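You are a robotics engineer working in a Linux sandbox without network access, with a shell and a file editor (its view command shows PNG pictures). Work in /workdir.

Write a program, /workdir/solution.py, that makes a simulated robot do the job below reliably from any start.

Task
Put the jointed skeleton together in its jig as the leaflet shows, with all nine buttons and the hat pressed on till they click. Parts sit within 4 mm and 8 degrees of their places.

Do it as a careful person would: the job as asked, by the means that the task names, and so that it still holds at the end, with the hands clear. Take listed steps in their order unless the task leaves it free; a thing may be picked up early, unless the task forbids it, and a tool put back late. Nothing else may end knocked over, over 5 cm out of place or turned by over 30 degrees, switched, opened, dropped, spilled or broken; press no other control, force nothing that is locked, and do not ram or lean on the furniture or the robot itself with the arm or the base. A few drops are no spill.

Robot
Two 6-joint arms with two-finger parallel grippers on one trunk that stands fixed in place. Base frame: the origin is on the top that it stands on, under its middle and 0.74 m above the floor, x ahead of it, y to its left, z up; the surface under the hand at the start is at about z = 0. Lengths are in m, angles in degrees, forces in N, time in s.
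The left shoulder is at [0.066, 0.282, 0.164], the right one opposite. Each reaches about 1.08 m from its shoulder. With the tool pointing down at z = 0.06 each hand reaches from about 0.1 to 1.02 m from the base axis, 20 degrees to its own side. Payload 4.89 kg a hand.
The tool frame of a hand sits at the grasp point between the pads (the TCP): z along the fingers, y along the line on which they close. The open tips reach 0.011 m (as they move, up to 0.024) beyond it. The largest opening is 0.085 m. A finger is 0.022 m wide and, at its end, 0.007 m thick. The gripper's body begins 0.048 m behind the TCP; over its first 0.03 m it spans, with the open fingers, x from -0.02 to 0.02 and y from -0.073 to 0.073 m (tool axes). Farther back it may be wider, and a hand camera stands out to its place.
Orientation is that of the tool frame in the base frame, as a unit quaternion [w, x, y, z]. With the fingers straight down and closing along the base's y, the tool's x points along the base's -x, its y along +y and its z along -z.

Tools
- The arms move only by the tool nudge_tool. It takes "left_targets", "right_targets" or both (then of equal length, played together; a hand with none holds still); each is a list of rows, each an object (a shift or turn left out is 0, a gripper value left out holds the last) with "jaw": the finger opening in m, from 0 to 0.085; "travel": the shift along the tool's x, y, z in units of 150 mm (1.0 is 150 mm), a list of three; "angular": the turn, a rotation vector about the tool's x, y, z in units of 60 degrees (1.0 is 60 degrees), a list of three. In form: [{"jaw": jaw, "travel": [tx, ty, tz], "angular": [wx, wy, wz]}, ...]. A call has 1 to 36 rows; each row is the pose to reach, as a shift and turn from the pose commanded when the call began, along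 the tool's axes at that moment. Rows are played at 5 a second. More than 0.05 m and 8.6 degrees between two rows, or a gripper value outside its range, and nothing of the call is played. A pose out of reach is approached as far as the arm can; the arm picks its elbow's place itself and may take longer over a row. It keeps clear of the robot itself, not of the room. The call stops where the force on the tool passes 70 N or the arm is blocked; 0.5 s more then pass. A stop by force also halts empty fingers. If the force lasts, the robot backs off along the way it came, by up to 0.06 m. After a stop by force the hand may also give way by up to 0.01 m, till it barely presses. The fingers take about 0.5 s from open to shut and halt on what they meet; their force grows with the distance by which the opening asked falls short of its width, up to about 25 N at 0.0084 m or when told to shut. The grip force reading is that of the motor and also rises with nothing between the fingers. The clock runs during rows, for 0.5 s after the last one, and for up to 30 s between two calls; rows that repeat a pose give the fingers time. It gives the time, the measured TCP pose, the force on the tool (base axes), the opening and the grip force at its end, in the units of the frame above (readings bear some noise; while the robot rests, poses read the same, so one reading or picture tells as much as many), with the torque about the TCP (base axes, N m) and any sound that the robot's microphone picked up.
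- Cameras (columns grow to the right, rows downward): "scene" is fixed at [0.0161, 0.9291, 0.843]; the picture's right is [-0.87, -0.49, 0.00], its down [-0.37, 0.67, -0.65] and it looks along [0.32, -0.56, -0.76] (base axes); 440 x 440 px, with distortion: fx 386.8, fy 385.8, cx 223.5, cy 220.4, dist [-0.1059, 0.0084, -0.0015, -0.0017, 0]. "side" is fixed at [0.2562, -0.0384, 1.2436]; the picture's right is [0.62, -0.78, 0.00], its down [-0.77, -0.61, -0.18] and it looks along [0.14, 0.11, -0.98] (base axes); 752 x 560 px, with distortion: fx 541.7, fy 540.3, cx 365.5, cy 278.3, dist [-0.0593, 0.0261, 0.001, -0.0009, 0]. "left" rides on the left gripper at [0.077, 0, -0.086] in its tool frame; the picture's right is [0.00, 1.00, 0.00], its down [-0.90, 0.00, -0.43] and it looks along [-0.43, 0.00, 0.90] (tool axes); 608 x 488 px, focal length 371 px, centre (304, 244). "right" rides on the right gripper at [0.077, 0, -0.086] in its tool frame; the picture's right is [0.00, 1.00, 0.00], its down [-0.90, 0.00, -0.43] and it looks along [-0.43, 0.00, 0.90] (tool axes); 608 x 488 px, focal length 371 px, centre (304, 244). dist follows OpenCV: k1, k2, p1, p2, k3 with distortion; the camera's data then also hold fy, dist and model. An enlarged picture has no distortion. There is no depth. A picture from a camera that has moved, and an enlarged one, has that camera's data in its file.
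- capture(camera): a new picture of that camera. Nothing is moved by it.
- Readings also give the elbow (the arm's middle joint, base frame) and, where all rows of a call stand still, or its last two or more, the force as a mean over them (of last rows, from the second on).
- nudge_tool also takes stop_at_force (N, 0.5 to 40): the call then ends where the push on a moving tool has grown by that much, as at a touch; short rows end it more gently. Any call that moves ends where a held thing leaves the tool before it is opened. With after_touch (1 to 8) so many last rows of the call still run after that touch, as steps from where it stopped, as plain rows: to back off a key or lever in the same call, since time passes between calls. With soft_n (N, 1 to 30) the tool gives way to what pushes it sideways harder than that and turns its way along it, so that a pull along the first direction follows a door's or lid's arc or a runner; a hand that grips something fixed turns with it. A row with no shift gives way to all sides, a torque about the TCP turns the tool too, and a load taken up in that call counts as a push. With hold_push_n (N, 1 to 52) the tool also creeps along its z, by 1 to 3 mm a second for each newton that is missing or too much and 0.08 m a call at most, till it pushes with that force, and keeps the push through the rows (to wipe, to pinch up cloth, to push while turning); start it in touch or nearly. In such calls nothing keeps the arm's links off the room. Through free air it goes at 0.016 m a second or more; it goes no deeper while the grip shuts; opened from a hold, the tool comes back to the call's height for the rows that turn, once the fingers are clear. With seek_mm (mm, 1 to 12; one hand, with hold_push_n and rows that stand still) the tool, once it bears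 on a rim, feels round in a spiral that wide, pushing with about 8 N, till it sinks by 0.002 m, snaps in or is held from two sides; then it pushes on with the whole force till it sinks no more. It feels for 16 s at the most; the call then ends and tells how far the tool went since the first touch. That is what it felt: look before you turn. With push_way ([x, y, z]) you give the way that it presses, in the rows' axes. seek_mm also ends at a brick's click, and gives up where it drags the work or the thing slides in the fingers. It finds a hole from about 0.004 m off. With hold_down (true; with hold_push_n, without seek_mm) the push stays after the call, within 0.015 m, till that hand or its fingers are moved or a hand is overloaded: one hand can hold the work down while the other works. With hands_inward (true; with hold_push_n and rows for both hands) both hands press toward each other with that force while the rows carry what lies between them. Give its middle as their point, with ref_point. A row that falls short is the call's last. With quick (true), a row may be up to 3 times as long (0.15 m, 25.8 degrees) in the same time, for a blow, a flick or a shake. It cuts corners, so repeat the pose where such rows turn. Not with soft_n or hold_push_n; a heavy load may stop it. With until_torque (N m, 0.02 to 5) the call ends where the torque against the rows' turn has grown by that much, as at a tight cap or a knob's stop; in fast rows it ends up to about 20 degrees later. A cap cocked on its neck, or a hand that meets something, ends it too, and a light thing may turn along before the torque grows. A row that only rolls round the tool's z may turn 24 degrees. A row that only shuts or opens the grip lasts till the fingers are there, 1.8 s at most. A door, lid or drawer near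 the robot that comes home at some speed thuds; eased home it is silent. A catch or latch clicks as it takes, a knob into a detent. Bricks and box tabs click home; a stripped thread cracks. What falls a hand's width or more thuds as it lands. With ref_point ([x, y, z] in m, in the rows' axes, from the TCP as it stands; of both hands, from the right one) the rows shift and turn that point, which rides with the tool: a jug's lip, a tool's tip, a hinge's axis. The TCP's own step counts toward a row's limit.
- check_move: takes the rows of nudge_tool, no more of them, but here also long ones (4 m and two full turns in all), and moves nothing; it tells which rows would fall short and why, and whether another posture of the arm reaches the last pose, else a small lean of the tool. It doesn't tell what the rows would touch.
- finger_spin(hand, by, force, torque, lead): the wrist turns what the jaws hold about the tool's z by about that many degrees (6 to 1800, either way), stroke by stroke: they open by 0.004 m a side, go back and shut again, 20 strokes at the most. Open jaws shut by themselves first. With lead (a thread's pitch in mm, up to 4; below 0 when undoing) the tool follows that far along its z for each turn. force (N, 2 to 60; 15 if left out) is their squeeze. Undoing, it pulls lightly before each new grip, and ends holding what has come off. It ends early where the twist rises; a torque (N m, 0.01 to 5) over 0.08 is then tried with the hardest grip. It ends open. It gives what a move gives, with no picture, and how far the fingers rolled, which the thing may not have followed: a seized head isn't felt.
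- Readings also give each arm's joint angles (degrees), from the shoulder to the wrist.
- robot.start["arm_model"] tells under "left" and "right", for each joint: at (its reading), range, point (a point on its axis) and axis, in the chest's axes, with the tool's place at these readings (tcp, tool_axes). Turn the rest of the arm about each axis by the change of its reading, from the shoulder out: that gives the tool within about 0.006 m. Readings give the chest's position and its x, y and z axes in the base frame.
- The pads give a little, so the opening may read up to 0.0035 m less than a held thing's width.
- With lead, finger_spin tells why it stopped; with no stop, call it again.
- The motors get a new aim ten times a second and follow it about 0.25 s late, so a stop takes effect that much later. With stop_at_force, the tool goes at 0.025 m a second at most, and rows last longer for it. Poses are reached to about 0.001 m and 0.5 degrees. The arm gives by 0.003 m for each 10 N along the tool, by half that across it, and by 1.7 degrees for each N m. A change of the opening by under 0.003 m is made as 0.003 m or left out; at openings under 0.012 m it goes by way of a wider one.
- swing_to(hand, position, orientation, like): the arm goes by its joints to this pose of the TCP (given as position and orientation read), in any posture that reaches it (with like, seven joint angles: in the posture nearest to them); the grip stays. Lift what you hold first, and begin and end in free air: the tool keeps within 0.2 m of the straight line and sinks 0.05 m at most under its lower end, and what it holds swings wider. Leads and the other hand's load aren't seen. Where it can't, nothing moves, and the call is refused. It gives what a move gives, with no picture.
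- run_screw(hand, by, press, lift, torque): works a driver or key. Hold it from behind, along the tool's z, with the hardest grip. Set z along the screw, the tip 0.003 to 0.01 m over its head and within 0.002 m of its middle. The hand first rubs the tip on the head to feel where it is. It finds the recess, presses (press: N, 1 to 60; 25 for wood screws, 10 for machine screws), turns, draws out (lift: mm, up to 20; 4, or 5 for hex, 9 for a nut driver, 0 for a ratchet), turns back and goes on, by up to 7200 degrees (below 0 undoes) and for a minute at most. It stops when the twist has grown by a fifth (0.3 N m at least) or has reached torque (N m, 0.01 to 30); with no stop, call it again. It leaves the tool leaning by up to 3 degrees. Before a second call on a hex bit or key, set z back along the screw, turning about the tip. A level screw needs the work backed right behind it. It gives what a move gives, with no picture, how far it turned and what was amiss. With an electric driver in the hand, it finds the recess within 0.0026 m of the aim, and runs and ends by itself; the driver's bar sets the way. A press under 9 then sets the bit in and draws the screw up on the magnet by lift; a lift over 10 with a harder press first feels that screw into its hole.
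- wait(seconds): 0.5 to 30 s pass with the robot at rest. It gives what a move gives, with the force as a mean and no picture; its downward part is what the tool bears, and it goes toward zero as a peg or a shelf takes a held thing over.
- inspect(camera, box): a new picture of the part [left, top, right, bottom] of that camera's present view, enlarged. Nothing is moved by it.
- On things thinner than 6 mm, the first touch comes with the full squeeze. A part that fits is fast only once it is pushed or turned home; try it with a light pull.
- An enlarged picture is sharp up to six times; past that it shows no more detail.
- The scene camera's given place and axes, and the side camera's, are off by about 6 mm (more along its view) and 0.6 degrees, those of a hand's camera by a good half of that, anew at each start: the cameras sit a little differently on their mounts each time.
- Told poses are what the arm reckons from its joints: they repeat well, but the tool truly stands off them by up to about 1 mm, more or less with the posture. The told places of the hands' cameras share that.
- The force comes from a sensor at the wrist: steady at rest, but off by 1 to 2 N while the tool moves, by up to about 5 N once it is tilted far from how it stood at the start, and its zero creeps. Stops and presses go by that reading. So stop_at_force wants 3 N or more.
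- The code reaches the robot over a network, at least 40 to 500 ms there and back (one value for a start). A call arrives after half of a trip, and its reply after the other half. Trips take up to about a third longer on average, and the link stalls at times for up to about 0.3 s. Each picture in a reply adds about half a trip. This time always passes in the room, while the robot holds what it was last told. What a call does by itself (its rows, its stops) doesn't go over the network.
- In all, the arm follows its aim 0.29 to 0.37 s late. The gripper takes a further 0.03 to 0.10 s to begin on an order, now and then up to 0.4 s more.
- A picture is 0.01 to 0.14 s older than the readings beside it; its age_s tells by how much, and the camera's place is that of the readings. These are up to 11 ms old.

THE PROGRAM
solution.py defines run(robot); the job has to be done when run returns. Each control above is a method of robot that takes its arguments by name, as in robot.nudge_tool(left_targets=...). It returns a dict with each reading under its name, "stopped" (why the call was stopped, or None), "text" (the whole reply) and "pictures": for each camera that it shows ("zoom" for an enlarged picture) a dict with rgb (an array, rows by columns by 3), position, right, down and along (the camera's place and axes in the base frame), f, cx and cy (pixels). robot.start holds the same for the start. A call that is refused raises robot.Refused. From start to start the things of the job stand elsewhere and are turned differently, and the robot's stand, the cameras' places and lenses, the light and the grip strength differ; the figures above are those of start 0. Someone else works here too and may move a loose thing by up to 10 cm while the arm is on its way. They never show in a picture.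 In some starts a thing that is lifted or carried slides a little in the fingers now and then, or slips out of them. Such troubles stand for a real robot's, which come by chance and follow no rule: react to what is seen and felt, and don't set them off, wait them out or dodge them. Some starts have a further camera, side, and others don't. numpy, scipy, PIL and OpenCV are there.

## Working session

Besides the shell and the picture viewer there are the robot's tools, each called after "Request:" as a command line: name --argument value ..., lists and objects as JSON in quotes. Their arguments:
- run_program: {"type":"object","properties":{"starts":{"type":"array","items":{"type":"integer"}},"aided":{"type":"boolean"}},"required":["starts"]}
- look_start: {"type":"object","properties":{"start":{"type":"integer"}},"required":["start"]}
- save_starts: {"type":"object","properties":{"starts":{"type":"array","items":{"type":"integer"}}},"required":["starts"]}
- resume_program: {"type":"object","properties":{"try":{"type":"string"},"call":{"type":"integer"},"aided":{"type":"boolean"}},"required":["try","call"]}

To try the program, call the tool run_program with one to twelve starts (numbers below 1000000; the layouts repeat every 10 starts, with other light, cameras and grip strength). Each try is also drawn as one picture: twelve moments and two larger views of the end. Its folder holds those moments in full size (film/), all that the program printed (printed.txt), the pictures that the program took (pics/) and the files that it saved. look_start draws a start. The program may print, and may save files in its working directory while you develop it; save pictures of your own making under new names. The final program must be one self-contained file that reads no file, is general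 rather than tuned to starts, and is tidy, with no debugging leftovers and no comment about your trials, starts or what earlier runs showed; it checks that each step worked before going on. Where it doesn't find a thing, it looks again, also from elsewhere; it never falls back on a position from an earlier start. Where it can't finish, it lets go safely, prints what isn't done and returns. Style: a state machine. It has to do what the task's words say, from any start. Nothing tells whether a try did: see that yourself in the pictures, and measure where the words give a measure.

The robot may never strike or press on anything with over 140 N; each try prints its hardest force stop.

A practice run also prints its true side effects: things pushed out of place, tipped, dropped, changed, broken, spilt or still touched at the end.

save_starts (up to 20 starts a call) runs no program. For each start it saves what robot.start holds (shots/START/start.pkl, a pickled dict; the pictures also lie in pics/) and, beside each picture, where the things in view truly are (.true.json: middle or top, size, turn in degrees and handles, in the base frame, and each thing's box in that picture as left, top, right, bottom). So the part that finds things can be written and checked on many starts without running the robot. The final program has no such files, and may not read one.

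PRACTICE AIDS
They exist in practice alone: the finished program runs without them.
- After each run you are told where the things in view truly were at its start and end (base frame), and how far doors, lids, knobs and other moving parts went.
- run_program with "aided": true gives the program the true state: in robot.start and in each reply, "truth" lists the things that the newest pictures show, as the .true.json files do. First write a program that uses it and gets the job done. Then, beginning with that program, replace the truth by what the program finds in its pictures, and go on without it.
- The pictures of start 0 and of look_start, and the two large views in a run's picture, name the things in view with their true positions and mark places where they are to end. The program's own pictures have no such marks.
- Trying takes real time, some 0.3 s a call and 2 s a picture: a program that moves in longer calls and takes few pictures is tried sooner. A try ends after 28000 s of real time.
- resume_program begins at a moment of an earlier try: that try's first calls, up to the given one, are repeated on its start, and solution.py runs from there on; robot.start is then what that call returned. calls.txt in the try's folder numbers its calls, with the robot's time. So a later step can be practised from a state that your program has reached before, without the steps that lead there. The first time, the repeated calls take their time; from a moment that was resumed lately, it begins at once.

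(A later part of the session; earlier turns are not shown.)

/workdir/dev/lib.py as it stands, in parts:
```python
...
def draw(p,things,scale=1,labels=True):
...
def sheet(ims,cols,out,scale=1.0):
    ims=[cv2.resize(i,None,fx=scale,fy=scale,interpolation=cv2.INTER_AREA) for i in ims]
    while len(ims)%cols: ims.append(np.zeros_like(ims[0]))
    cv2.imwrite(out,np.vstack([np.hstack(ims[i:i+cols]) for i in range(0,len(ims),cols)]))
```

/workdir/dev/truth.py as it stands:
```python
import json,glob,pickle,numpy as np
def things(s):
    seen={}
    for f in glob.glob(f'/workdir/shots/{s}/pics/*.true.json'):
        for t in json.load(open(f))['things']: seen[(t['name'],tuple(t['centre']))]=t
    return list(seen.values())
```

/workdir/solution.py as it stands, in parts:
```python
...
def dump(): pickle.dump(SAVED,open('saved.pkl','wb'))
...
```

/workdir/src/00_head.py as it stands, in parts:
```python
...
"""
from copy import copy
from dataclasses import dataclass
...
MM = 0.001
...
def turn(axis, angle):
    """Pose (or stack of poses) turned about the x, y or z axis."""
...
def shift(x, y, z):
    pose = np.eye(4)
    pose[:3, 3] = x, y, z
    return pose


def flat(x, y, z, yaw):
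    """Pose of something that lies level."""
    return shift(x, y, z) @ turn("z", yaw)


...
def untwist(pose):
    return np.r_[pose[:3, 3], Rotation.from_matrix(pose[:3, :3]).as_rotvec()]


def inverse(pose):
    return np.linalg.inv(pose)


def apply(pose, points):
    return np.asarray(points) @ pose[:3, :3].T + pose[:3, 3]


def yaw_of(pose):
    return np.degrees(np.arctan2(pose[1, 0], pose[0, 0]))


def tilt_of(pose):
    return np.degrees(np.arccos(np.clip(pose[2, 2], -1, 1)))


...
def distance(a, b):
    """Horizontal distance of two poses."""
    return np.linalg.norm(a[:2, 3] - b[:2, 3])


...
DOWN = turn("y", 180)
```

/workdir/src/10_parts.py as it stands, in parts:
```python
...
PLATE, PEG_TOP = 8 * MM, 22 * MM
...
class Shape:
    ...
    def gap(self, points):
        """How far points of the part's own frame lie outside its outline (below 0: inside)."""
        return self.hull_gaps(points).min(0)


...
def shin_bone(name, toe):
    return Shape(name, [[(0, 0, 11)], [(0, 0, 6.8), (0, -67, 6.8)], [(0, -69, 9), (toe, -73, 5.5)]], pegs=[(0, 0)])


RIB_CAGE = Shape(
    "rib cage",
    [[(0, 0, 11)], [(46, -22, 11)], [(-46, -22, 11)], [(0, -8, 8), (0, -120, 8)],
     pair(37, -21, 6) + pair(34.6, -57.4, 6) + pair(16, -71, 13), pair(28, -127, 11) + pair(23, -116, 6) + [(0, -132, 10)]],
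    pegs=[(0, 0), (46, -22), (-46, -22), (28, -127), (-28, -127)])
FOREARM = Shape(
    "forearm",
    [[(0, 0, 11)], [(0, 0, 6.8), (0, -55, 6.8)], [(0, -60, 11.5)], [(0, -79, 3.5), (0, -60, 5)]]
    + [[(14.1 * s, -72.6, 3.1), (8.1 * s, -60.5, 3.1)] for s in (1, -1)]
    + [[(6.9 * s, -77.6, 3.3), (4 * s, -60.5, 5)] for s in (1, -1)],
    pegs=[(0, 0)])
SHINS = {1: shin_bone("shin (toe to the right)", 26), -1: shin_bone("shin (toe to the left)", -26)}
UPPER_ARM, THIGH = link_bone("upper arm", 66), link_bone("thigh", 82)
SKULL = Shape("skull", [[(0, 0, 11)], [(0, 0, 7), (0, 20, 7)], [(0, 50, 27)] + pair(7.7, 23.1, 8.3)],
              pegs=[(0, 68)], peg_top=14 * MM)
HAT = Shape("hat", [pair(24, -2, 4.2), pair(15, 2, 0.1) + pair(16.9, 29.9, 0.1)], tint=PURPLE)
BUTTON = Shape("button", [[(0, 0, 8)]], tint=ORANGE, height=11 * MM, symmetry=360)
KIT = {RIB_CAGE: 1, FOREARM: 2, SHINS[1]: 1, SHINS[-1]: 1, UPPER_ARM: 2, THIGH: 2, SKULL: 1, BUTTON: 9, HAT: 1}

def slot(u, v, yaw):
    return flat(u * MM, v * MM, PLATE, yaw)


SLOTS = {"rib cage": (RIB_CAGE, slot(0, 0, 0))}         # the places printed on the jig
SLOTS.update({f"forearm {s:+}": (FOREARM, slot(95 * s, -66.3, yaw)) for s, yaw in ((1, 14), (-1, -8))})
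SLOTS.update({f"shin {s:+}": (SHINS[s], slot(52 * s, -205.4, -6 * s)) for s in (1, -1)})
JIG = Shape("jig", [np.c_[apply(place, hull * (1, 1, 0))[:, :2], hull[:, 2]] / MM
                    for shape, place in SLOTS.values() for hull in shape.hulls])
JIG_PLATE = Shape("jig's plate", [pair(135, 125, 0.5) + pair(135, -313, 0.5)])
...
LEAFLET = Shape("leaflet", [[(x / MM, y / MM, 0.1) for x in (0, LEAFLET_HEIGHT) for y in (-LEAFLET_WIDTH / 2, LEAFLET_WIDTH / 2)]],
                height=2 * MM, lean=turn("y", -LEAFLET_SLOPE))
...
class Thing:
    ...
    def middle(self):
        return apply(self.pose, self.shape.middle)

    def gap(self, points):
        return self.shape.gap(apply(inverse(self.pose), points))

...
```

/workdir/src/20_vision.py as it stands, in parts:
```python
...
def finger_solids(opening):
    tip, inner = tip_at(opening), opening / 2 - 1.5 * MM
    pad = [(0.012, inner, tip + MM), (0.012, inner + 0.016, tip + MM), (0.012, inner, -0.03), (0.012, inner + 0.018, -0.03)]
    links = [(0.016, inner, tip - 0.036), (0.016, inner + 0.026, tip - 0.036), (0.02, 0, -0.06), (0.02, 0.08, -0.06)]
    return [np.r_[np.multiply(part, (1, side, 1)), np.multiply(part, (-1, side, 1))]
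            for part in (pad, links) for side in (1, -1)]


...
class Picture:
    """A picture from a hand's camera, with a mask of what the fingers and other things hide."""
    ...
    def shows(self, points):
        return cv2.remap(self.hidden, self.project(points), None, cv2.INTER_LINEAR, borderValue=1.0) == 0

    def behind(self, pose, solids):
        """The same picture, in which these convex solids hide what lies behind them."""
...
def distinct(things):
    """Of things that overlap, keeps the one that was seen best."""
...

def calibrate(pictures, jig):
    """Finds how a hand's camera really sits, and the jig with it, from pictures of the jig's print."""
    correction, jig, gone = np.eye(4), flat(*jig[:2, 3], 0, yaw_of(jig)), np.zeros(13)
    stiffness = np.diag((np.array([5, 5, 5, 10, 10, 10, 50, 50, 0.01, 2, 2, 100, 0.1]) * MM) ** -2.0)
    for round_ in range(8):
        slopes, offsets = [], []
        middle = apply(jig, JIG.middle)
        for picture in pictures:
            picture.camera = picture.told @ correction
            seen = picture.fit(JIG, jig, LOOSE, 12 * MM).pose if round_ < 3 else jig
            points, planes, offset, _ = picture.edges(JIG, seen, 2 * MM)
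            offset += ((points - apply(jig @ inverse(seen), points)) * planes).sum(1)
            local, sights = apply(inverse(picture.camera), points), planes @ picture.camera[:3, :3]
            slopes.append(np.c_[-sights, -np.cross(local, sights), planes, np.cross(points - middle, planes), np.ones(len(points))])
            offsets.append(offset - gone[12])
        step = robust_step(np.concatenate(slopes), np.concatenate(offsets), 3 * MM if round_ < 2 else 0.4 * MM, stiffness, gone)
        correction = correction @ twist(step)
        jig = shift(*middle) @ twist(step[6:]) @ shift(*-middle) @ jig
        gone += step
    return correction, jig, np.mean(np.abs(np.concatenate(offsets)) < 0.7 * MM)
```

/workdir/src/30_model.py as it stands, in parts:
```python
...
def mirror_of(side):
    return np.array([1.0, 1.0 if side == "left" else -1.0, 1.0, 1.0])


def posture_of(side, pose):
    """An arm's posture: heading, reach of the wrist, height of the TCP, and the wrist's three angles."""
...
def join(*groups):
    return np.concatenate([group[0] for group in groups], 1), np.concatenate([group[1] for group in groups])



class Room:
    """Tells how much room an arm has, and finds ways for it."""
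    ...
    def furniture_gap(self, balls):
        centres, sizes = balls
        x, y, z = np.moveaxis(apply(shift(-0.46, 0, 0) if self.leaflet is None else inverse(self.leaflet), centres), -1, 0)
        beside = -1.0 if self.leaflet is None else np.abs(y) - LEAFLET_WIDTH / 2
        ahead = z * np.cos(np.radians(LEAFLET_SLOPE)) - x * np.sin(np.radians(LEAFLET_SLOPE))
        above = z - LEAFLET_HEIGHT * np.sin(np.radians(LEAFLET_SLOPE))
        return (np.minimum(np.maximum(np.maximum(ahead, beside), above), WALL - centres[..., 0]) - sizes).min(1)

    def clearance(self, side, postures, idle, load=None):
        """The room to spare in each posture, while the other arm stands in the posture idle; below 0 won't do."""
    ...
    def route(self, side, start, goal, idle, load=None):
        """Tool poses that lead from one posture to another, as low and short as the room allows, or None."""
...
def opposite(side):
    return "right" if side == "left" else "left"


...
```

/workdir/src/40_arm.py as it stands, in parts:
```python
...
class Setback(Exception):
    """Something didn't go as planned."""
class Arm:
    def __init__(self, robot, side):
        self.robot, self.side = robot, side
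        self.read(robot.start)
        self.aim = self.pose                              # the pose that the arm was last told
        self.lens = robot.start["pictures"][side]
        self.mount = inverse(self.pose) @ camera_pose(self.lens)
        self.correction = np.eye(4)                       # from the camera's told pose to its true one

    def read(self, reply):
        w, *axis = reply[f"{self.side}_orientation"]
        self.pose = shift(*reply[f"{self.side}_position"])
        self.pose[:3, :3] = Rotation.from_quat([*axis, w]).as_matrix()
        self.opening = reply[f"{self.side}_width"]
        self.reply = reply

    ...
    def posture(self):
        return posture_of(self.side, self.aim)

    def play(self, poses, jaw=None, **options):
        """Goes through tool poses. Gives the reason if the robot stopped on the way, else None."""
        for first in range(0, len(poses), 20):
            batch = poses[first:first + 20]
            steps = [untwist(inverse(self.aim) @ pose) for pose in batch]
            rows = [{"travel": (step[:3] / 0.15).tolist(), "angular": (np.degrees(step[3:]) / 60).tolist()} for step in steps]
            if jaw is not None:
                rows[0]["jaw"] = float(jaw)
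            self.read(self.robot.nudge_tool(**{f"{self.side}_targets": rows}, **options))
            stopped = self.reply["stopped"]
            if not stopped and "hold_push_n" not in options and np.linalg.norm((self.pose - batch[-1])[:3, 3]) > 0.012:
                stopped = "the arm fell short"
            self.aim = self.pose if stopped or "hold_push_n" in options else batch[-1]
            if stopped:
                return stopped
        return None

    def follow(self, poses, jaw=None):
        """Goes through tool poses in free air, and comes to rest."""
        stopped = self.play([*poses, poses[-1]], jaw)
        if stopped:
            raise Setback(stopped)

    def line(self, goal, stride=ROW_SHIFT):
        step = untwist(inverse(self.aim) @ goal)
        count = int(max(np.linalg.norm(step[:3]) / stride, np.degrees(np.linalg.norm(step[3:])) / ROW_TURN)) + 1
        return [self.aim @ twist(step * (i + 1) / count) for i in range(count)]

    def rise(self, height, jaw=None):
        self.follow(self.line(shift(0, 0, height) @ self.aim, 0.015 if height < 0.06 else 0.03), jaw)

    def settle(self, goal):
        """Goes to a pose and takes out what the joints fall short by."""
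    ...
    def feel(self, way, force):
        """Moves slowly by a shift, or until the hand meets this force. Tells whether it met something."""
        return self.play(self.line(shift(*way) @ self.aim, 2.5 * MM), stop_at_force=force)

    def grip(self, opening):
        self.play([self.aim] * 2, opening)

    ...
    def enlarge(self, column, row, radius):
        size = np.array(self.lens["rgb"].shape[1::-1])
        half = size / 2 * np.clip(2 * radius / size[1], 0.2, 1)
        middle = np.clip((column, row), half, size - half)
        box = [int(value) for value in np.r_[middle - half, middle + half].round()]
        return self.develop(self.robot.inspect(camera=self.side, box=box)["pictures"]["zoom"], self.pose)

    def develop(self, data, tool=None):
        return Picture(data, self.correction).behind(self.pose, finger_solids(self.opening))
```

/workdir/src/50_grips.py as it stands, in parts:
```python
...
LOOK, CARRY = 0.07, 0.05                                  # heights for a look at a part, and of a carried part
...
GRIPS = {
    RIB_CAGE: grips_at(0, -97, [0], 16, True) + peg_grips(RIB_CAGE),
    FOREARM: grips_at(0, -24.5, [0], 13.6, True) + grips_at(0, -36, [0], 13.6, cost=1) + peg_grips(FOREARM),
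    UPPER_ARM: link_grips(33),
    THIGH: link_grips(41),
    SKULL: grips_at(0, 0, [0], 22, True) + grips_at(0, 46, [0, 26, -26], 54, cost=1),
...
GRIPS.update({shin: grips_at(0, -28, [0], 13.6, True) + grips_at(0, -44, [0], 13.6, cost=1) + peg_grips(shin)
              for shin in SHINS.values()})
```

```bash
cd /workdir; python3 - <<'E'
s=open('src/10_parts.py').read()
a=s.index('SLOTS = {'); b=s.index('JIG = Shape')
s=s[:a]+'''SLOTS = {                                               # the places printed on the jig; sides as the leaflet shows them
    "rib cage": (RIB_CAGE, slot(0, 0, 0)),
    "left forearm": (FOREARM, slot(-95, -66.3, -8)), "right forearm": (FOREARM, slot(95, -66.3, 14)),
    "left shin": (LEFT_SHIN, slot(-52, -205.4, 6)), "right shin": (RIGHT_SHIN, slot(52, -205.4, -6))}
JOINTS = {                                              # the part that bears a joint's peg, and which of its pegs
    "neck": ("rib cage", 0), "left shoulder": ("rib cage", 2), "right shoulder": ("rib cage", 1),
    "left elbow": ("left forearm", 0), "right elbow": ("right forearm", 0),
    "left hip": ("rib cage", 4), "right hip": ("rib cage", 3),
    "left knee": ("left shin", 0), "right knee": ("right shin", 0)}
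LINKS = {f"{side} {shape.name}": (shape, f"{side} {upper}", f"{side} {lower}")
         for shape, upper, lower in ((UPPER_ARM, "shoulder", "elbow"), (THIGH, "hip", "knee")) for side in ("left", "right")}
STEPS = {**{name: entry[0] for name, entry in (SLOTS | LINKS).items()}, "skull": SKULL,
         **{f"{joint} button": BUTTON for joint in JOINTS}, "hat": HAT}
'''+s[b:]
s=s.replace('''SHINS = {1: shin_bone("shin (toe to the right)", 26), -1: shin_bone("shin (toe to the left)", -26)}''','''LEFT_SHIN, RIGHT_SHIN = shin_bone("left shin", -26), shin_bone("right shin", 26)''')
s=s.replace("SHINS[1]: 1, SHINS[-1]: 1","LEFT_SHIN: 1, RIGHT_SHIN: 1")
open('src/10_parts.py','w').write(s)
s=open('src/50_grips.py').read()
s=s.replace("for shin in SHINS.values()","for shin in (LEFT_SHIN, RIGHT_SHIN)")
open('src/50_grips.py','w').write(s)
s=open('src/40_arm.py').read()
s=s.replace('["zoom"], self.pose)','["zoom"])').replace("def develop(self, data, tool=None):","def develop(self, data):")
open('src/40_arm.py','w').write(s)
E
cat > src/60_job.py <<'E'


# ---------------------------------------------------------------- the job

def view(x, y, z, yaw, pitch=0):
    return flat(x, y, z, yaw) @ turn("y", pitch) @ DOWN


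def mirrored(side, pose):
    mirror = mirror_of(side)
    return pose * mirror * mirror[:, None]


JIG_SEARCH = [view(0.36, y, 0.42, 0, 15) for y in (0.05, -0.2, 0.25)]
JIG_VIEWS = [(90, -90, 0.34, 0), (50, -60, 0.13, 0), (0, -60, 0.14, 90), (10, -130, 0.14, -90), (-50, -120, 0.13, 180),
             (-40, -80, 0.3, 180)]                        # u, v, height and yaw, from the jig's origin
SURVEY = [view(0.5, 0.53, 0.38, 0, 5), view(0.36, 0.46, 0.38, 165, 5)]
SECOND_SURVEY = [view(0.6, 0.3, 0.38, 45, 5), view(0.4, 0.64, 0.3, 10, 10), view(0.27, 0.66, 0.3, 150, 0),
                 view(0.26, 0.16, 0.32, -160, 5), view(0.56, 0.05, 0.38, 0, 10), view(0.36, 0.2, 0.34, 20, 10)]
PRESS = 30                                                # N, to make a button or the hat click
TRIES = 8


@dataclass(eq=False)
class Plan:
    thing: Thing
    arm: Arm
    grip: Grip
    idle: np.ndarray                                      # the posture in which the other arm waits
    direct: bool                                          # straight into the jig, not by way of a free spot
    cost: float


def load_of(shape, hold):
    """A held part as balls in the tool's frame."""
    centres = apply(inverse(hold), shape.rim[::20] - (0, 0, shape.height / 2))
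    return np.c_[centres, np.full(len(centres), 0.012)]


def lifted(pose, height):
    return shift(0, 0, height) @ pose


def carried(pose):
    return lifted(pose, max(CARRY - pose[2, 3], 0.026))


class Job:
    """The state machine. Each state is a method that returns the next state, or None at the end."""

    def __init__(self, robot):
        self.arms = {side: Arm(robot, side) for side in ("left", "right")}
        self.room = Room()
        self.jig = None
        self.loose = []                                   # the things known to lie about
        self.fitted = {}                                  # the things in the jig, by their steps
        self.step = self.plan = self.hold = self.goal = None
        self.tries = Counter()
        self.failed = []                                  # tool poses at which a grasp didn't work

    def run(self):
        state = self.begin
        while state:
            try:
                state = state()
            except Setback as setback:
                print(f"{self.step or 'setting up'}: {setback}")
                state = self.recover

    # ------------------------------------------------------------ getting about

    def other(self, arm):
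        return self.arms[opposite(arm.side)]

    def travel(self, arm, posture, load=None):
        poses = self.room.route(arm.side, arm.posture, posture, self.other(arm).posture, load)
        if poses is None:
            raise Setback(f"no clear way for the {arm.side} arm")
        arm.follow(poses, None if load is not None else self.next_opening)

    def bring(self, arm, pose, idle=RESTS[0], opening=0.085):
        """Brings an empty hand to a pose, after the other arm has made way."""
        other = self.other(arm)
        if np.abs((other.posture - idle) / (2, 0.01, 0.01, 3, 3, 3)).max() > 1:
            self.next_opening = None
            self.travel(other, idle)
        self.next_opening = opening
        self.travel(arm, posture_of(arm.side, pose))

    def reaches(self, arm, pose):
        return self.room.clearance(arm.side, posture_of(arm.side, pose), RESTS[0])[0] > 0

    # ------------------------------------------------------------ looking

    def note(self, picture, area=TABLE_AREA):
        """Adds the loose things that a picture shows."""
        picture = picture.behind(self.room.leaflet, LEAFLET.solids)
        for thing in self.fitted.values():
            picture = picture.behind(thing.pose, thing.shape.solids)
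        plate = Thing(JIG_PLATE, self.jig)
        seen = [thing for thing in picture.search(KIT, area) if plate.gap(thing.middle) > 0]
        self.loose = distinct(seen + self.loose)

    def look_round(self, arm, pose):
        """Notes what can be seen from a pose. Enlarged pictures are exposed anew, so they show what glare hides."""
        self.bring(arm, pose)
        picture = arm.picture()
        self.note(picture)
        glare = picture.glare() * (picture.hidden == 0)
        for _ in range(5):
            density = cv2.blur(np.float32(glare), (130, 130), borderType=cv2.BORDER_CONSTANT)
            _, most, _, (column, row) = cv2.minMaxLoc(cv2.GaussianBlur(density, (0, 0), 10))
            if most < 0.08:
                break
            self.note(arm.enlarge(column, row, 95))
            glare[max(row - 60, 0):row + 60, max(column - 75, 0):column + 75] = 0

    def assembly_sights(self, picture):
        """What a picture may show of the prints and the fitted bones, each with what lies above it masked."""
        sights = []
        prints = [Thing(shape, lifted(self.jig @ place, -PLATE)) for name, (shape, place) in SLOTS.items() if name not in self.fitted]
        things = [*self.fitted.values(), *prints]
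        for layer in (3, 2, 1, 0):
            level = [thing for thing in things if round(thing.pose[2, 3] / PLATE) == layer]
            sights += [(picture, thing) for thing in level if layer < 3]
            for thing in level:
                picture = picture.behind(thing.pose, thing.shape.solids)
        return sights

    def assembly_offset(self, picture):
        """Where the assembly is in a picture, as a motion from where it is noted."""
        motion, match, _ = align(self.assembly_sights(picture), np.array([1, 1, 0.4, 1, 1, 4]) * MM, 2.5 * MM)
        return motion if match > 0.5 else np.eye(4)

    # ------------------------------------------------------------ planning

    def peg(self, joint):
        part, index = JOINTS[joint]
        return apply(self.fitted[part].pose, self.fitted[part].shape.pegs[index])[:2]

    def seats(self):
        """The poses, all as good as each other, in which the present step's part is to end."""
        step = self.step
        if step in SLOTS:
            return [self.jig @ SLOTS[step][1]]
        if step in LINKS:
            upper, lower = (self.peg(joint) for joint in LINKS[step][1:])
            yaw = np.degrees(np.arctan2(*(upper - lower)[::-1]))
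            return [flat(*(upper + lower) / 2, 2 * PLATE, yaw + side) for side in (90, -90)]
        if step == "skull":
            head = apply(self.jig, (0, 0.049, 0))[:2] - self.peg("neck")
            return [flat(*self.peg("neck"), 2 * PLATE, np.degrees(np.arctan2(head[1], head[0])) - 90)]
        if step == "hat":
            return [self.fitted["skull"].pose @ shift(*SKULL.pegs[0, :2], PLATE)]
        return [flat(*self.peg(step.removesuffix(" button")), 3 * PLATE, yaw) for yaw in range(0, 360, 30)]

    def crowding(self, thing, grips):
        """How far the open fingers stay from everything else, for each grip."""
        points = apply(thing.pose, np.array([grip.fingers for grip in grips]))
        gaps = np.full(points.shape[:2], 0.02)
        for other in [*self.loose, *self.fitted.values(), Thing(JIG_PLATE, self.jig)]:
            if other is not thing and other.gap(thing.middle) < thing.shape.radius + 0.06:
                over = points[..., 2] - other.pose[2, 3] - other.shape.height
                gaps = np.minimum(gaps, np.maximum(other.gap(points), over))
        return gaps.min(1)

    def spare(self, arm, tools, idle, load=None):
        """The least clearance over each series of tool poses (the last axis of poses)."""
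        postures = posture_of(arm.side, tools.reshape(-1, 4, 4))
        return self.room.clearance(arm.side, postures, idle, load).reshape(tools.shape[:-2]).min(-1)

    def plan_for(self, thing):
        """The best way to take a thing."""
        grips = GRIPS[thing.shape]
        holds = np.array([grip.hold for grip in grips])
        tools = thing.pose @ holds
        series = np.stack([tools, tools @ shift(0, 0, -LOOK), carried(thing.pose) @ holds], 1)
        costs = np.array([grip.cost for grip in grips]) + 1.5 * np.maximum(3 * MM - self.crowding(thing, grips), 0) / MM
        for tool in self.failed:
            costs += 15 * (np.abs(tools - tool).max((1, 2)) < 0.02)
        fits = np.array([grip.direct for grip in grips])
        plans = []
        for arm in self.arms.values():
            direct = fits.copy()
            ends = np.array([[seat, carried(seat)] for seat in self.seats()])[None] @ holds[fits][:, None, None]
            direct[fits] = self.spare(arm, ends, RESTS[0]).max(1) > 0
            postures = posture_of(arm.side, tools)
            effort = np.abs(postures[:, 5]) / 200 + postures[:, 1] + (self.plan is not None and arm is not self.plan.arm)
            for rank, idle in enumerate(RESTS):
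                spare = self.spare(arm, series, idle)
                total = costs + effort + 0.3 * rank + 8 * ~direct + 8 * np.maximum(1 - spare / AMPLE, 0)
                best = np.argmin(np.where(spare > 0, total, np.inf))
                if spare[best] > 0:
                    plans.append(Plan(thing, arm, grips[best], idle, direct[best], total[best]))
                if spare.max() < -0.5 or total[best] < 3 and spare[best] > 0:
                    break
        return min(plans, key=lambda plan: plan.cost, default=None)

    def free_spot(self):
        """A pose on the open table, near the held part, where it can be laid down and taken again with ease."""
        arm, shape = self.plan.arm, self.plan.thing.shape
        now = arm.pose @ inverse(self.hold)
        spots = np.array([flat(x, y, 0, yaw_of(now) + yaw) @ shift(*-shape.middle[:2], 0) for x in np.arange(0.2, 0.66, 0.03)
                          for y in np.arange(-0.66, 0.67, 0.03) for yaw in range(0, 360, 360 if shape is BUTTON else 45)
                          if np.hypot(x - BASE[0], abs(y) - BASE[1]) > 0.31])
        spots = spots[np.argsort(np.linalg.norm(spots[:, :2, 3] - now[:2, 3], axis=1), kind="stable")]
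        others = [*self.loose, Thing(JIG_PLATE, self.jig)]
        for margin in (0.03, 0.02):
            for spot in spots:
                thing = Thing(shape, spot)
                near = [other for other in others if other.gap(thing.middle) < shape.radius + margin]
                if any(other.gap(thing.outline).min() < margin for other in near):
                    continue
                tools = np.array([spot, carried(spot)]) @ self.hold
                if self.spare(arm, tools, self.plan.idle, load_of(shape, self.hold)) > AMPLE \
                        and self.room.furniture_gap((thing.middle[None, None], shape.radius + 0.04)) > 0:
                    return spot
        raise Setback("no free spot on the table")

    # ------------------------------------------------------------ the states

    def begin(self):
        for arm in self.arms.values():
            arm.rise(max(0.36 - arm.pose[2, 3], 0))
        return self.find_jig

    def find_jig(self):
        arm = self.arms["left"]
        for pose in JIG_SEARCH:
            self.bring(arm, pose)
            found = distinct(arm.picture().search([JIG], freedom=LOOSE))
            if found:
                self.jig = flat(*found[0].pose[:2, 3], 0, yaw_of(found[0].pose))
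                return self.survey
        raise Setback("the jig isn't to be seen")

    def survey(self):
        """Each hand in turn calibrates its camera on the jig and looks over its side of the table."""
        for arm in self.arms.values():
            pictures = []
            for u, v, height, yaw in JIG_VIEWS:
                pose = view(*apply(self.jig, (u * MM, v * MM, 0))[:2], height, yaw)
                if not self.reaches(arm, pose):
                    continue
                self.bring(arm, pose)
                pictures.append(arm.picture())
                if self.room.leaflet is None:
                    found = distinct(pictures[-1].search([LEAFLET], freedom=LOOSE))
                    self.room.leaflet = found[0].pose if found else None
            arm.correction, jig, match = calibrate(pictures, self.jig)
            if match < 0.8 or self.room.leaflet is None:
                raise Setback("the jig or the leaflet isn't seen well")
            self.jig = flat(*jig[:2, 3], 0, yaw_of(jig))
            pictures[0].camera = pictures[0].told @ arm.correction
            leaflet = pictures[0].fit(LEAFLET, self.room.leaflet, LOOSE, 8 * MM)
            self.room.leaflet = flat(*leaflet.pose[:2, 3], 0, yaw_of(leaflet.pose))
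            for picture in (pictures[0], pictures[-1]):
                picture.camera = picture.told @ arm.correction
                self.note(picture)
            for pose in SURVEY:
                self.look_round(arm, mirrored(arm.side, pose))
        return self.choose

    def choose(self):
        """Takes up the next step of the leaflet, and plans how to fetch its part."""
        self.step = next((step for step in STEPS if step not in self.fitted), None)
        if self.step is None:
            return self.finish
        self.tries[self.step] += 1
        if self.tries[self.step] > TRIES:
            return self.finish
        things = [thing for thing in self.loose if thing.shape is STEPS[self.step]]
        hand = (self.plan.arm if self.plan else self.arms["right"]).side
        things.sort(key=lambda thing: np.linalg.norm(thing.middle - BASE * mirror_of(hand)[:3]))
        for thing in things:
            plan = self.plan_for(thing)
            if plan:
                self.plan = plan
                return self.approach
        return self.search

    def search(self):
        """Looks from further places until the part that is wanted shows."""
        known = [thing for thing in self.loose if thing.shape is STEPS[self.step]]
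        for arm in self.arms.values():
            for pose in SURVEY + SECOND_SURVEY:
                pose = mirrored(arm.side, pose)
                if self.reaches(arm, pose):
                    self.look_round(arm, pose)
                if sum(thing.shape is STEPS[self.step] for thing in self.loose) > len(known):
                    return self.choose
        return self.finish

    def approach(self):
        """Goes over the part and looks whether it still lies as noted."""
        plan = self.plan
        arm, thing = plan.arm, plan.thing
        self.bring(arm, thing.pose @ plan.grip.hold @ shift(0, 0, -LOOK), plan.idle, plan.grip.opening)
        picture = arm.picture(thing.middle, thing.shape.radius + 0.03)
        seen = picture.fit(thing.shape, thing.pose, LEVEL, 5 * MM)
        if seen.match > 0.8 and seen.share > 0.4:
            thing.pose = flat(*seen.pose[:2, 3], thing.pose[2, 3], yaw_of(thing.pose if thing.shape is BUTTON else seen.pose))
            return self.grasp
        self.loose.remove(thing)
        arm.rise(0.12, 0.085)
        self.note(arm.picture())
        return self.choose

    def grasp(self):
        plan = self.plan
        arm, thing = plan.arm, plan.thing
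        tool = thing.pose @ plan.grip.hold
        self.failed.append(tool)
        above = thing.shape.height + 3 * MM
        arm.settle(lifted(tool, above))
        if arm.feel((0, 0, -above), 7):
            raise Setback("the fingers met something on the way down")
        arm.grip(0)
        if not -4.5 * MM < arm.opening - plan.grip.width < 2 * MM:
            raise Setback("the fingers didn't close on the part")
        self.failed.pop()
        self.hold = inverse(thing.pose) @ arm.pose
        self.loose.remove(thing)
        arm.rise(carried(thing.pose)[2, 3] - thing.pose[2, 3])
        return self.carry if plan.direct else self.set_aside

    def set_aside(self):
        """Lays the held part on a free spot, to be taken again in a better grip."""
        arm, shape = self.plan.arm, self.plan.thing.shape
        spot = self.free_spot()
        self.travel(arm, posture_of(arm.side, carried(spot) @ self.hold), load_of(shape, self.hold))
        arm.follow(arm.line(lifted(spot, 0.01) @ self.hold, 0.015))
        arm.feel((0, 0, -0.013), 4)
        self.release()
        self.loose.append(Thing(shape, spot, 0.8))
        return self.choose

    def release(self):
        arm = self.plan.arm
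        arm.grip(self.plan.grip.opening)
        self.hold = None
        arm.rise(LOOK)

    def carry(self):
        """Takes the part over its seat, and measures there how it lies in the fingers and where the seat is."""
        arm, shape = self.plan.arm, self.plan.thing.shape
        seats, load = self.seats(), load_of(shape, self.hold)
        tools = np.array([[seat, carried(seat)] for seat in seats]) @ self.hold
        spare = np.minimum(self.spare(arm, tools, self.plan.idle, load), AMPLE)
        seat = seats[np.argmax(spare / AMPLE - np.abs(posture_of(arm.side, tools[:, 0])[:, 5] - arm.posture[5]) / 400)]
        self.travel(arm, posture_of(arm.side, carried(seat) @ self.hold), load)
        picture = arm.picture()
        freedom = np.array([1, 1, 0.3, 1, 1, 0.1] if shape is BUTTON else [4, 4, 1, 30, 30, 50]) * MM
        held = picture.fit(shape, arm.pose @ inverse(self.hold), freedom, 3 * MM)
        if held.match < 0.7:
            raise Setback("the part isn't seen between the fingers")
        self.hold = inverse(held.pose) @ arm.pose
        self.goal = self.assembly_offset(picture.behind(held.pose, shape.solids)) @ seat
        self.seat = seat
        return self.insert

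    def insert(self):
        arm, shape = self.plan.arm, self.plan.thing.shape
        above = 0.011 if self.step in SLOTS else 0.009 if shape in (BUTTON, HAT) else 0.017
        tool = self.goal @ self.hold
        arm.settle(lifted(tool, above))
        arm.feel((0, 0, -above - 2 * MM), 10)
        left = (arm.pose - tool)[2, 3]
        if shape in (BUTTON, HAT):
            arm.play([arm.aim] * 12, hold_push_n=PRESS)
        elif left > 1.5 * MM:
            raise Setback("the part doesn't go down on its seat")
        self.release()
        return self.check

    def check(self):
        arm, shape = self.plan.arm, self.plan.thing.shape
        picture = arm.picture()
        offset = self.assembly_offset(picture.behind(self.seat, shape.solids))
        seen = picture.fit(shape, offset @ self.seat, np.array([3, 3, 3, 30, 30, 50]) * MM, 3 * MM)
        pose = inverse(offset) @ seen.pose
        if seen.match < 0.7 or distance(pose, self.seat) > 2.5 * MM or tilt_of(pose) > 3:
            raise Setback("the part isn't in its place")
        self.fitted[self.step] = Thing(shape, flat(*pose[:2, 3], self.seat[2, 3], yaw_of(pose)))
        return self.choose

    def recover(self):
        return None

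    def finish(self):
        for arm in self.arms.values():
            self.next_opening = None
            self.travel(arm, RESTS[0])
        missing = [step for step in STEPS if step not in self.fitted]
        print(f"Not done: {', '.join(missing)}." if missing else "The skeleton is assembled.")
        return None


def run(robot):
    Job(robot).run()
E
sed -i 's/^from copy import copy/from collections import Counter\nfrom copy import copy/' src/00_head.py
cat > dev/debug.py <<'E'


# ================================================================ DEBUG LAYER
import pickle, time, traceback
np.set_printoptions(suppress=True, precision=2, linewidth=200)
_T0=time.time(); _N=[0]; _PICS=[]
def _p(pose): return f"({pose[0,3]*1e3:.1f},{pose[1,3]*1e3:.1f},{pose[2,3]*1e3:.1f} y{yaw_of(pose):.1f} t{min(tilt_of(pose),180-tilt_of(pose)):.1f})"
class _Spy:
    def __init__(s, r): s._r=r; s.start=r.start; s.Refused=r.Refused; s.n=0
    def __getattr__(s, name):
        def call(**kw):
            s.n+=1; o=getattr(s._r,name)(**kw)
            if name in ('capture','inspect'):
                _N[0]=s.n; return o
            side='left' if 'left_targets' in kw or kw.get('hand')=='left' else 'right'
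            opts={k:v for k,v in kw.items() if 'targets' not in k}
            extra={k:v for k,v in o.items() if k not in ('text','pictures','stopped','clock','chest position','chest axes') and not k.startswith(('left_','right_'))}
            if opts or extra or o.get('stopped') or VERBOSE:
                print(f"    #{s.n} {name} {side[0]} n={len(kw.get(side+'_targets',[]))} {opts} -> p={np.array(o.get(side+'_position'))*1e3} F={o.get(side+'_contact_force')} w={o.get(side+'_width')} {extra or ''} {(o.get('stopped') or '')[:130]}")
                if 'hold_push_n' in kw and TEXT: print('       ',o['text'][:400].replace('\n',' | '))
            s.clock=o.get('clock'); return o
        return call
VERBOSE=False; TEXT=True
def _wrap_state(name):
    f=getattr(Job,name)
    def g(self,*a):
        if name in ('choose',) or VERBOSE: pass
        r=f(self,*a)
        if name=='choose' and self.plan and r==self.approach:
            p=self.plan; print(f"[{_SPY.clock}s #{_SPY.n} {time.time()-_T0:.0f}s] {self.step}: {p.arm.side} at {_p(p.thing.pose)} direct={p.direct} lean={180-tilt_of(p.grip.hold):.0f} idle={p.idle[0]} cost={p.cost:.1f}")
        if name=='survey':
            print('survey',_SPY.clock,f'{time.time()-_T0:.0f}s','jig',_p(self.jig),'leaflet',_p(self.room.leaflet),[(a.side,untwist(a.correction)*1e3) for a in self.arms.values()])
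            print('  counts',{k.name:sum(t.shape is k for t in self.loose) for k in KIT if sum(t.shape is k for t in self.loose)!=KIT[k]} or 'complete')
        if name in ('survey','check','set_aside','recover'):
            _STATES[_SPY.n]=dict(jig=self.jig,leaflet=self.room.leaflet,loose=[(t.shape.name,t.pose,t.match,t.share) for t in self.loose],fitted={k:t.pose for k,t in self.fitted.items()},corr={k:a.correction for k,a in self.arms.items()},aim={k:a.aim for k,a in self.arms.items()},mount={k:a.mount for k,a in self.arms.items()})
        if name=='search': print('  search ->',r.__name__)
        return r
    g.__name__=name; setattr(Job,name,g)
_STATES={}
for _n in ('choose','survey','check','set_aside','recover','search'): _wrap_state(_n)
_align=align
def align(sights,freedom,reach):
    r=_align(sights,freedom,reach); fr=traceback.extract_stack(limit=4); who=[f.name for f in fr[:-1]]
    if not {'search','calibrate'}&set(who):
        mid=np.mean([t.middle for _,t in sights],0); d=untwist(r[0])
        print(f"    pic#{_N[0]} {who[-2]}/{sights[0][1].shape.name if who[-1]=='fit' else 'assembly'}: d={(apply(r[0],mid)-mid)*1e3} rot={np.degrees(d[3:])} match={r[1]:.2f} share={r[2]:.2f}")
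    return r
_dev=Arm.develop
def _develop(self,data):
    _PICS.append(dict(n=_N[0],side=self.side,pose=self.pose,opening=self.opening,corr=self.correction,data={k:v for k,v in data.items() if k!='rgb'})); return _dev(self,data)
Arm.develop=_develop
def run(robot):
    global _SPY
    _SPY=_Spy(robot); _SPY.clock=0
    try: Job(_SPY).run()
    finally:
        print('END clock',_SPY.clock,'calls',_SPY.n,'pics',len(_PICS),f'{time.time()-_T0:.0f}s')
        pickle.dump(dict(states=_STATES,pics=_PICS),open('log.pkl','wb'))
E
cat > build.sh <<'E'
#!/bin/sh
cd /workdir
if [ "$1" = final ]; then cat src/*.py > solution.py; else cat src/*.py dev/debug.py $1 > solution.py; fi
python3 -c "import ast;ast.parse(open('/workdir/solution.py').read())" && wc -l solution.py
E
chmod +x build.sh; ./build.sh; cat > /tmp/t9.py <<'E'
exec(open('/workdir/dev/lib.py').read())
R=Room(); R.leaflet=flat(0.56,0.17,0,0)
for side in ('left','right'):
  for jig in (flat(.346,.19,0,0),flat(.297,-.058,0,0),flat(.295,.144,0,0)):
    R.leaflet=jig@shift(0.19,-0.09,0)
    print(side,[round(R.clearance(side,posture_of(side,view(*apply(jig,(u*MM,v*MM,0))[:2],h,y)),RESTS[0])[0]*1e3) for u,v,h,y in JIG_VIEWS],[round(R.clearance(side,posture_of(side,mirrored(side,p)),RESTS[0])[0]*1e3) for p in SURVEY+SECOND_SURVEY])
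R.leaflet=None; print([round(R.clearance('left',posture_of('left',p),RESTS[0])[0]*1e3) for p in JIG_SEARCH])
t=time.time(); r=R.route('left',RESTS[0],posture_of('left',view(.3,0,.13,180)),RESTS[0]); print(len(r),time.time()-t)
E
python3 /tmp/t9.py
```

```text
1193 solution.py
left [187, 127, 137, 137, 127, 195] [197, 126, 104, 254, 210, 194, 121, 179]
left [122, 127, 91, 73, 28, 52] [197, 126, 106, 254, 210, 194, 107, 179]
left [196, 127, 137, 137, 127, 195] [188, 126, 87, 254, 210, 194, 105, 179]
right [189, 127, 137, 137, 127, 109] [197, 126, 106, 254, 210, 194, 121, 179]
right [184, 127, 137, 137, 118, 195] [158, 126, 87, 218, 210, 194, 107, 179]
right [178, 127, 136, 137, 127, 93] [197, 126, 106, 254, 210, 194, 105, 179]
[193, 108, 178]
33 0.003973484039306641
```

Request:
run_program --starts '[0]'

```text
start 0: the program ran to its end; ended at 170 s after 59 calls; force stops 0; side effects: sk trunk is still touched; picture: runs/011_start0/film.png
truly, at the start (base frame, m): rib cage middle [0.269, 0.396, 0.011], turned -6.0 degrees; forearm bone middle [0.138, 0.618, 0.011], turned 120.0 degrees; shin bone middle [0.584, 0.629, 0.011], turned -100.0 degrees; forearm bone middle [0.328, -0.19, 0.011], turned 125.0 degrees; shin bone middle [0.445, -0.187, 0.011], turned -165.0 degrees; skull middle [0.105, -0.23, 0.007], turned -104.0 degrees; upper arm bone middle [0.34, 0.672, 0.004], turned 147.0 degrees; thigh bone middle [0.605, 0.53, 0.004], turned 122.0 degrees; upper arm bone middle [0.666, -0.343, 0.004], turned 1.0 degrees; thigh bone middle [0.639, -0.139, 0.004], turned -11.0 degrees; orange button middle [0.39, 0.371, 0.006], turned 164.0 degrees; orange button middle [0.427, 0.415, 0.006], turned 71.0 degrees; orange button middle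 [0.592, 0.46, 0.006], turned 11.0 degrees; orange button middle [0.449, 0.513, 0.006], turned -9.0 degrees; orange button middle [0.472, -0.414, 0.006], turned -11.0 degrees; orange button middle [0.272, -0.347, 0.006], turned -72.0 degrees
truly, at the end (base frame, m): rib cage middle [0.345, 0.128, 0.062], turned 0.0 degrees; forearm bone middle [0.138, 0.618, 0.011], turned 120.0 degrees; shin bone middle [0.584, 0.629, 0.011], turned -100.0 degrees; forearm bone middle [0.328, -0.19, 0.011], turned 125.0 degrees; shin bone middle [0.445, -0.187, 0.011], turned -165.0 degrees; skull middle [0.105, -0.23, 0.007], turned -104.0 degrees; upper arm bone middle [0.34, 0.672, 0.004], turned 147.0 degrees; thigh bone middle [0.605, 0.53, 0.004], turned 122.0 degrees; upper arm bone middle [0.666, -0.343, 0.004], turned 1.0 degrees; thigh bone middle [0.639, -0.139, 0.004], turned -11.0 degrees; orange button middle [0.39, 0.371, 0.006], turned 164.0 degrees; orange button middle [0.427, 0.415, 0.006], turned 71.0 degrees; orange button middle [0.592, 0.46, 0.006], turned 11.0 degrees; orange button middle [0.449, 0.513, 0.006], turned -9.0 degrees; orange button middle [0.472, -0.414, 0.006], turned -11.0 degrees; orange button middle [0.272, -0.347, 0.006], turned -72.0 degrees
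 tool's z of": [60.0, -280.0]} 
    #45 nudge_tool r n=4 {} -> p=[ 360.  -459.8  379.8] F=[0.0, -0.6, -0.6] w=0.0852 {"right joints allow a turn about the tool's z of": [40.0, -300.0]} 
survey 136.0 132s jig (343.7,193.9,0.0 y0.2 t0.0) leaflet (551.6,180.1,0.0 y-0.1 t0.0) [('left', array([ 5.  , -3.68,  0.5 , 10.02, -4.67,  2.43])), ('right', array([ 2.04,  2.41, -1.45, -3.78,  8.5 ,  2.26]))]
  counts {'button': 8}
[136.0s #46 132s] rib cage: right at (276.2,462.1,-0.7 y-6.5 t0.0) direct=True lean=0 idle=160.0 cost=1.5
    #47 nudge_tool l n=17 {} -> p=[-204.4  659.1  319.9] F=[0.4, 0.5, 0.0] w=0.0852 {"left joints allow a turn about the tool's z of": [170.0, -170.0]} 
    #48 nudge_tool r n=20 {} -> p=[539.4 -94.9 221.4] F=[-0.2, 0.3, 0.2] w=0.0232 {"right joints allow a turn about the tool's z of": [120.0, -220.0]} 
    #49 nudge_tool r n=17 {} -> p=[264.9 365.9  94.7] F=[-0.3, -0.4, 0.5] w=0.0232 {"right joints allow a turn about the tool's z of": [190.0, -150.0]} 
    pic#50 approach/rib cage: d=[-0.72 -0.6  -0.53] rot=[-0.03  0.    0.38] match=0.97 share=0.61
    #51 nudge_tool r n=4 {} -> p=[264.2 364.8  36.2] F=[-0.1, -0.2, -0.5] w=0.0232 {"right joints allow a turn about the tool's z of": [190.0, -150.0]} 
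    #52 nudge_tool r n=2 {} -> p=[265.  365.4  35. ] F=[-0.1, -0.3, -0.1] w=0.0232 {"right joints allow a turn about the tool's z of": [190.0, -150.0]} 
    #53 nudge_tool r n=2 {} -> p=[264.3 365.   36.2] F=[0.7, -0.6, 0.1] w=0.0232 {"right joints allow a turn about the tool's z of": [190.0, -150.0]} 
    #54 nudge_tool r n=2 {} -> p=[264.3 365.   36.2] F=[0.4, -0.3, 0.0] w=0.0232 {"right joints allow a turn about the tool's z of": [190.0, -150.0]} 
    #55 nudge_tool r n=5 {'stop_at_force': 7} -> p=[265.1 365.7  24.8] F=[-1.2, -1.0, 0.5] w=0.0232 {"right joints allow a turn about the tool's z of": [190.0, -150.0]} 
    #56 nudge_tool r n=2 {} -> p=[265.2 365.7  24.8] F=[-1.3, -1.2, 1.2] w=0.0161 {"right joints allow a turn about the tool's z of": [190.0, -150.0]} 
    #57 nudge_tool r n=5 {} -> p=[264.9 365.   75.3] F=[0.1, -0.8, -0.8] w=0.0161 {"right joints allow a turn about the tool's z of": [190.0, -150.0]} 
    #58 nudge_tool r n=9 {} -> p=[344.7  97.7  76.5] F=[-0.3, -0.9, -1.0] w=0.0161 {"right joints allow a turn about the tool's z of": [210.0, -130.0]} 
    pic#59 carry/rib cage: d=[-0.27 -2.8   2.13] rot=[-0.16  0.25  0.2 ] match=0.49 share=0.25
rib cage: the part isn't seen between the fingers
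END clock 169.3 calls 59 pics 19 156s
```

```bash
cd /workdir; ls runs/011_start0 runs/011_start0/pics | tr '\n' ' ' | cut -c1-900; python3 - <<'E'
s=open('dev/debug.py').read()
s=s.replace("and not k.startswith(('left_','right_'))}","and not k.startswith(('left','right'))}")
s=s.replace("_T0=time.time();","_LOG=open('log.txt','w',buffering=1); _print=print\ndef print(*a,**k):\n    _print(*a,**k,file=_LOG)\n    if not traceback.extract_stack(limit=2)[0].name in ('call','g','align','_note'): _print(*a,**k)\n_T0=time.time();")
s=s.replace("""match={r[1]:.2f} share={r[2]:.2f}")""","""match={r[1]:.2f} share={r[2]:.2f}")
        _FITS.append((_N[0],[(t.shape.name,t.pose,r[0]@t.pose) for _,t in sights]))""")
s=s.replace("_PICS=[]","_PICS=[]; _FITS=[]").replace("pics=_PICS)","pics=_PICS,fits=_FITS)")
open('dev/debug.py','w').write(s)
E
cat >> dev/lib.py <<'E'
SHAPES={s.name:s for s in [*KIT,JIG,LEAFLET]}
def runpic(run,n):
    L=pickle.load(open(f'/workdir/runs/{run}/log.pkl','rb')); e=[p for p in L['pics'] if p['n']==n][0]
    f=glob.glob(f'/workdir/runs/{run}/pics/{n:03d}_*.png')[0]
    p=Picture(dict(e['data'],rgb=cv2.imread(f)[:,:,::-1]),e['corr']).behind(e['pose'],finger_solids(e['opening'])); p.tool=e['pose']; p.log=L
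    p.fits=[Thing(SHAPES[s],b) for k,l in L.get('fits',[]) if k==n for s,a,b in l]; p.before=[Thing(SHAPES[s],a) for k,l in L.get('fits',[]) if k==n for s,a,b in l]
    return p
E
cat > dev/show.py <<'E'
exec(open('/workdir/dev/lib.py').read())
# show.py run scale n...
run=sys.argv[1]; sc=float(sys.argv[2]); ims=[]
for n in sys.argv[3:]:
    r=run
    if ':' in n: r,n=n.split(':')
    p=runpic(r,int(n)); p.hidden*=0.3; im=draw(p,p.fits,labels=False); im=cv2.resize(im,(608,488)); cv2.putText(im,n,(5,20),0,0.6,(0,255,255),2); ims.append(im)
sheet(ims,min(len(ims),int(2.7/sc)),'/tmp/g.png',sc)
E
python3 dev/show.py 011_start0 1 50 59
```

```text
runs/011_start0: calls.txt film film.png log.pkl pics printed.txt solution.py  runs/011_start0/pics: 000_left.json 000_left.png 000_right.json 000_right.png 000_scene.json 000_scene.png 000_side.json 000_side.png 006_left.json 006_left.png 009_left.json 009_left.png 012_left.json 012_left.png 014_left.json 014_left.png 018_left.json 018_left.png 021_left.json 021_left.png 023_left.json 023_left.png 027_left.json 027_left.png 031_left.json 031_left.png 037_right.json 037_right.png 039_right.json 039_right.png 042_right.json 042_right.png 046_right.json 046_right.png 050_right.json 050_right.png 053_right.json 053_right.png 057_right.json 057_right.png 061_right.json 061_right.png 067_zoom.json 067_zoom.png 077_right.json 077_right.png Traceback (most recent call last):
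  File "/workdir/dev/show.py", line 7, in <module>
    p=runpic(r,int(n)); p.hidden*=0.3; im=draw(p,p.fits,labels=False); im=cv2.resize(im,(608,488)); cv2.putText(im,n,(5,20),0,0.6,(0,255,255),2); ims.append(im)
  File "<string>", line 26, in runpic
IndexError: list index out of range
```

View /tmp/g.png

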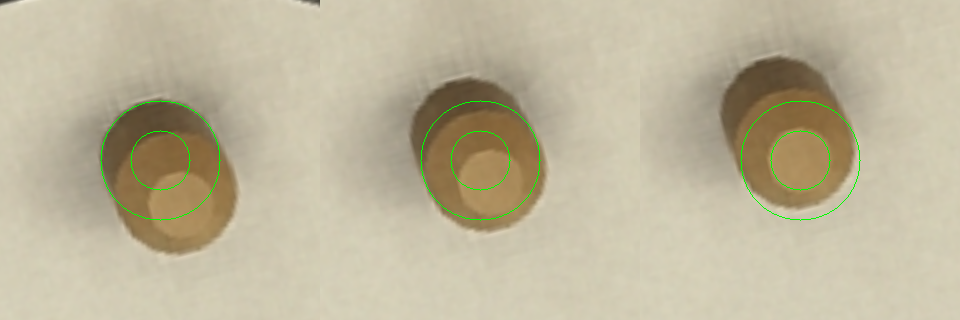

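```bash
cd /workdir; python3 - <<'E'
s=open('dev/lib.py').read()
s=s.replace("""    f=glob.glob(f'/workdir/runs/{run}/pics/{n:03d}_*.png')[0]
""","""    fs=sorted((f for f in glob.glob(f'/workdir/runs/{run}/pics/*.png') if '/000_' not in f),key=lambda f:int(f.split('/')[-1].split('_')[0]))
    f=fs[[p['n'] for p in L['pics']].index(n)-len(L['pics'])]
""")
open('dev/lib.py','w').write(s)
E
python3 dev/show.py 011_start0 1 50 59; tail -4 runs/011_start0/calls.txt
```

```text
56 164.6 s nudge_tool
57 166.6 s nudge_tool
58 169.3 s nudge_tool
59 169.6 s capture
```

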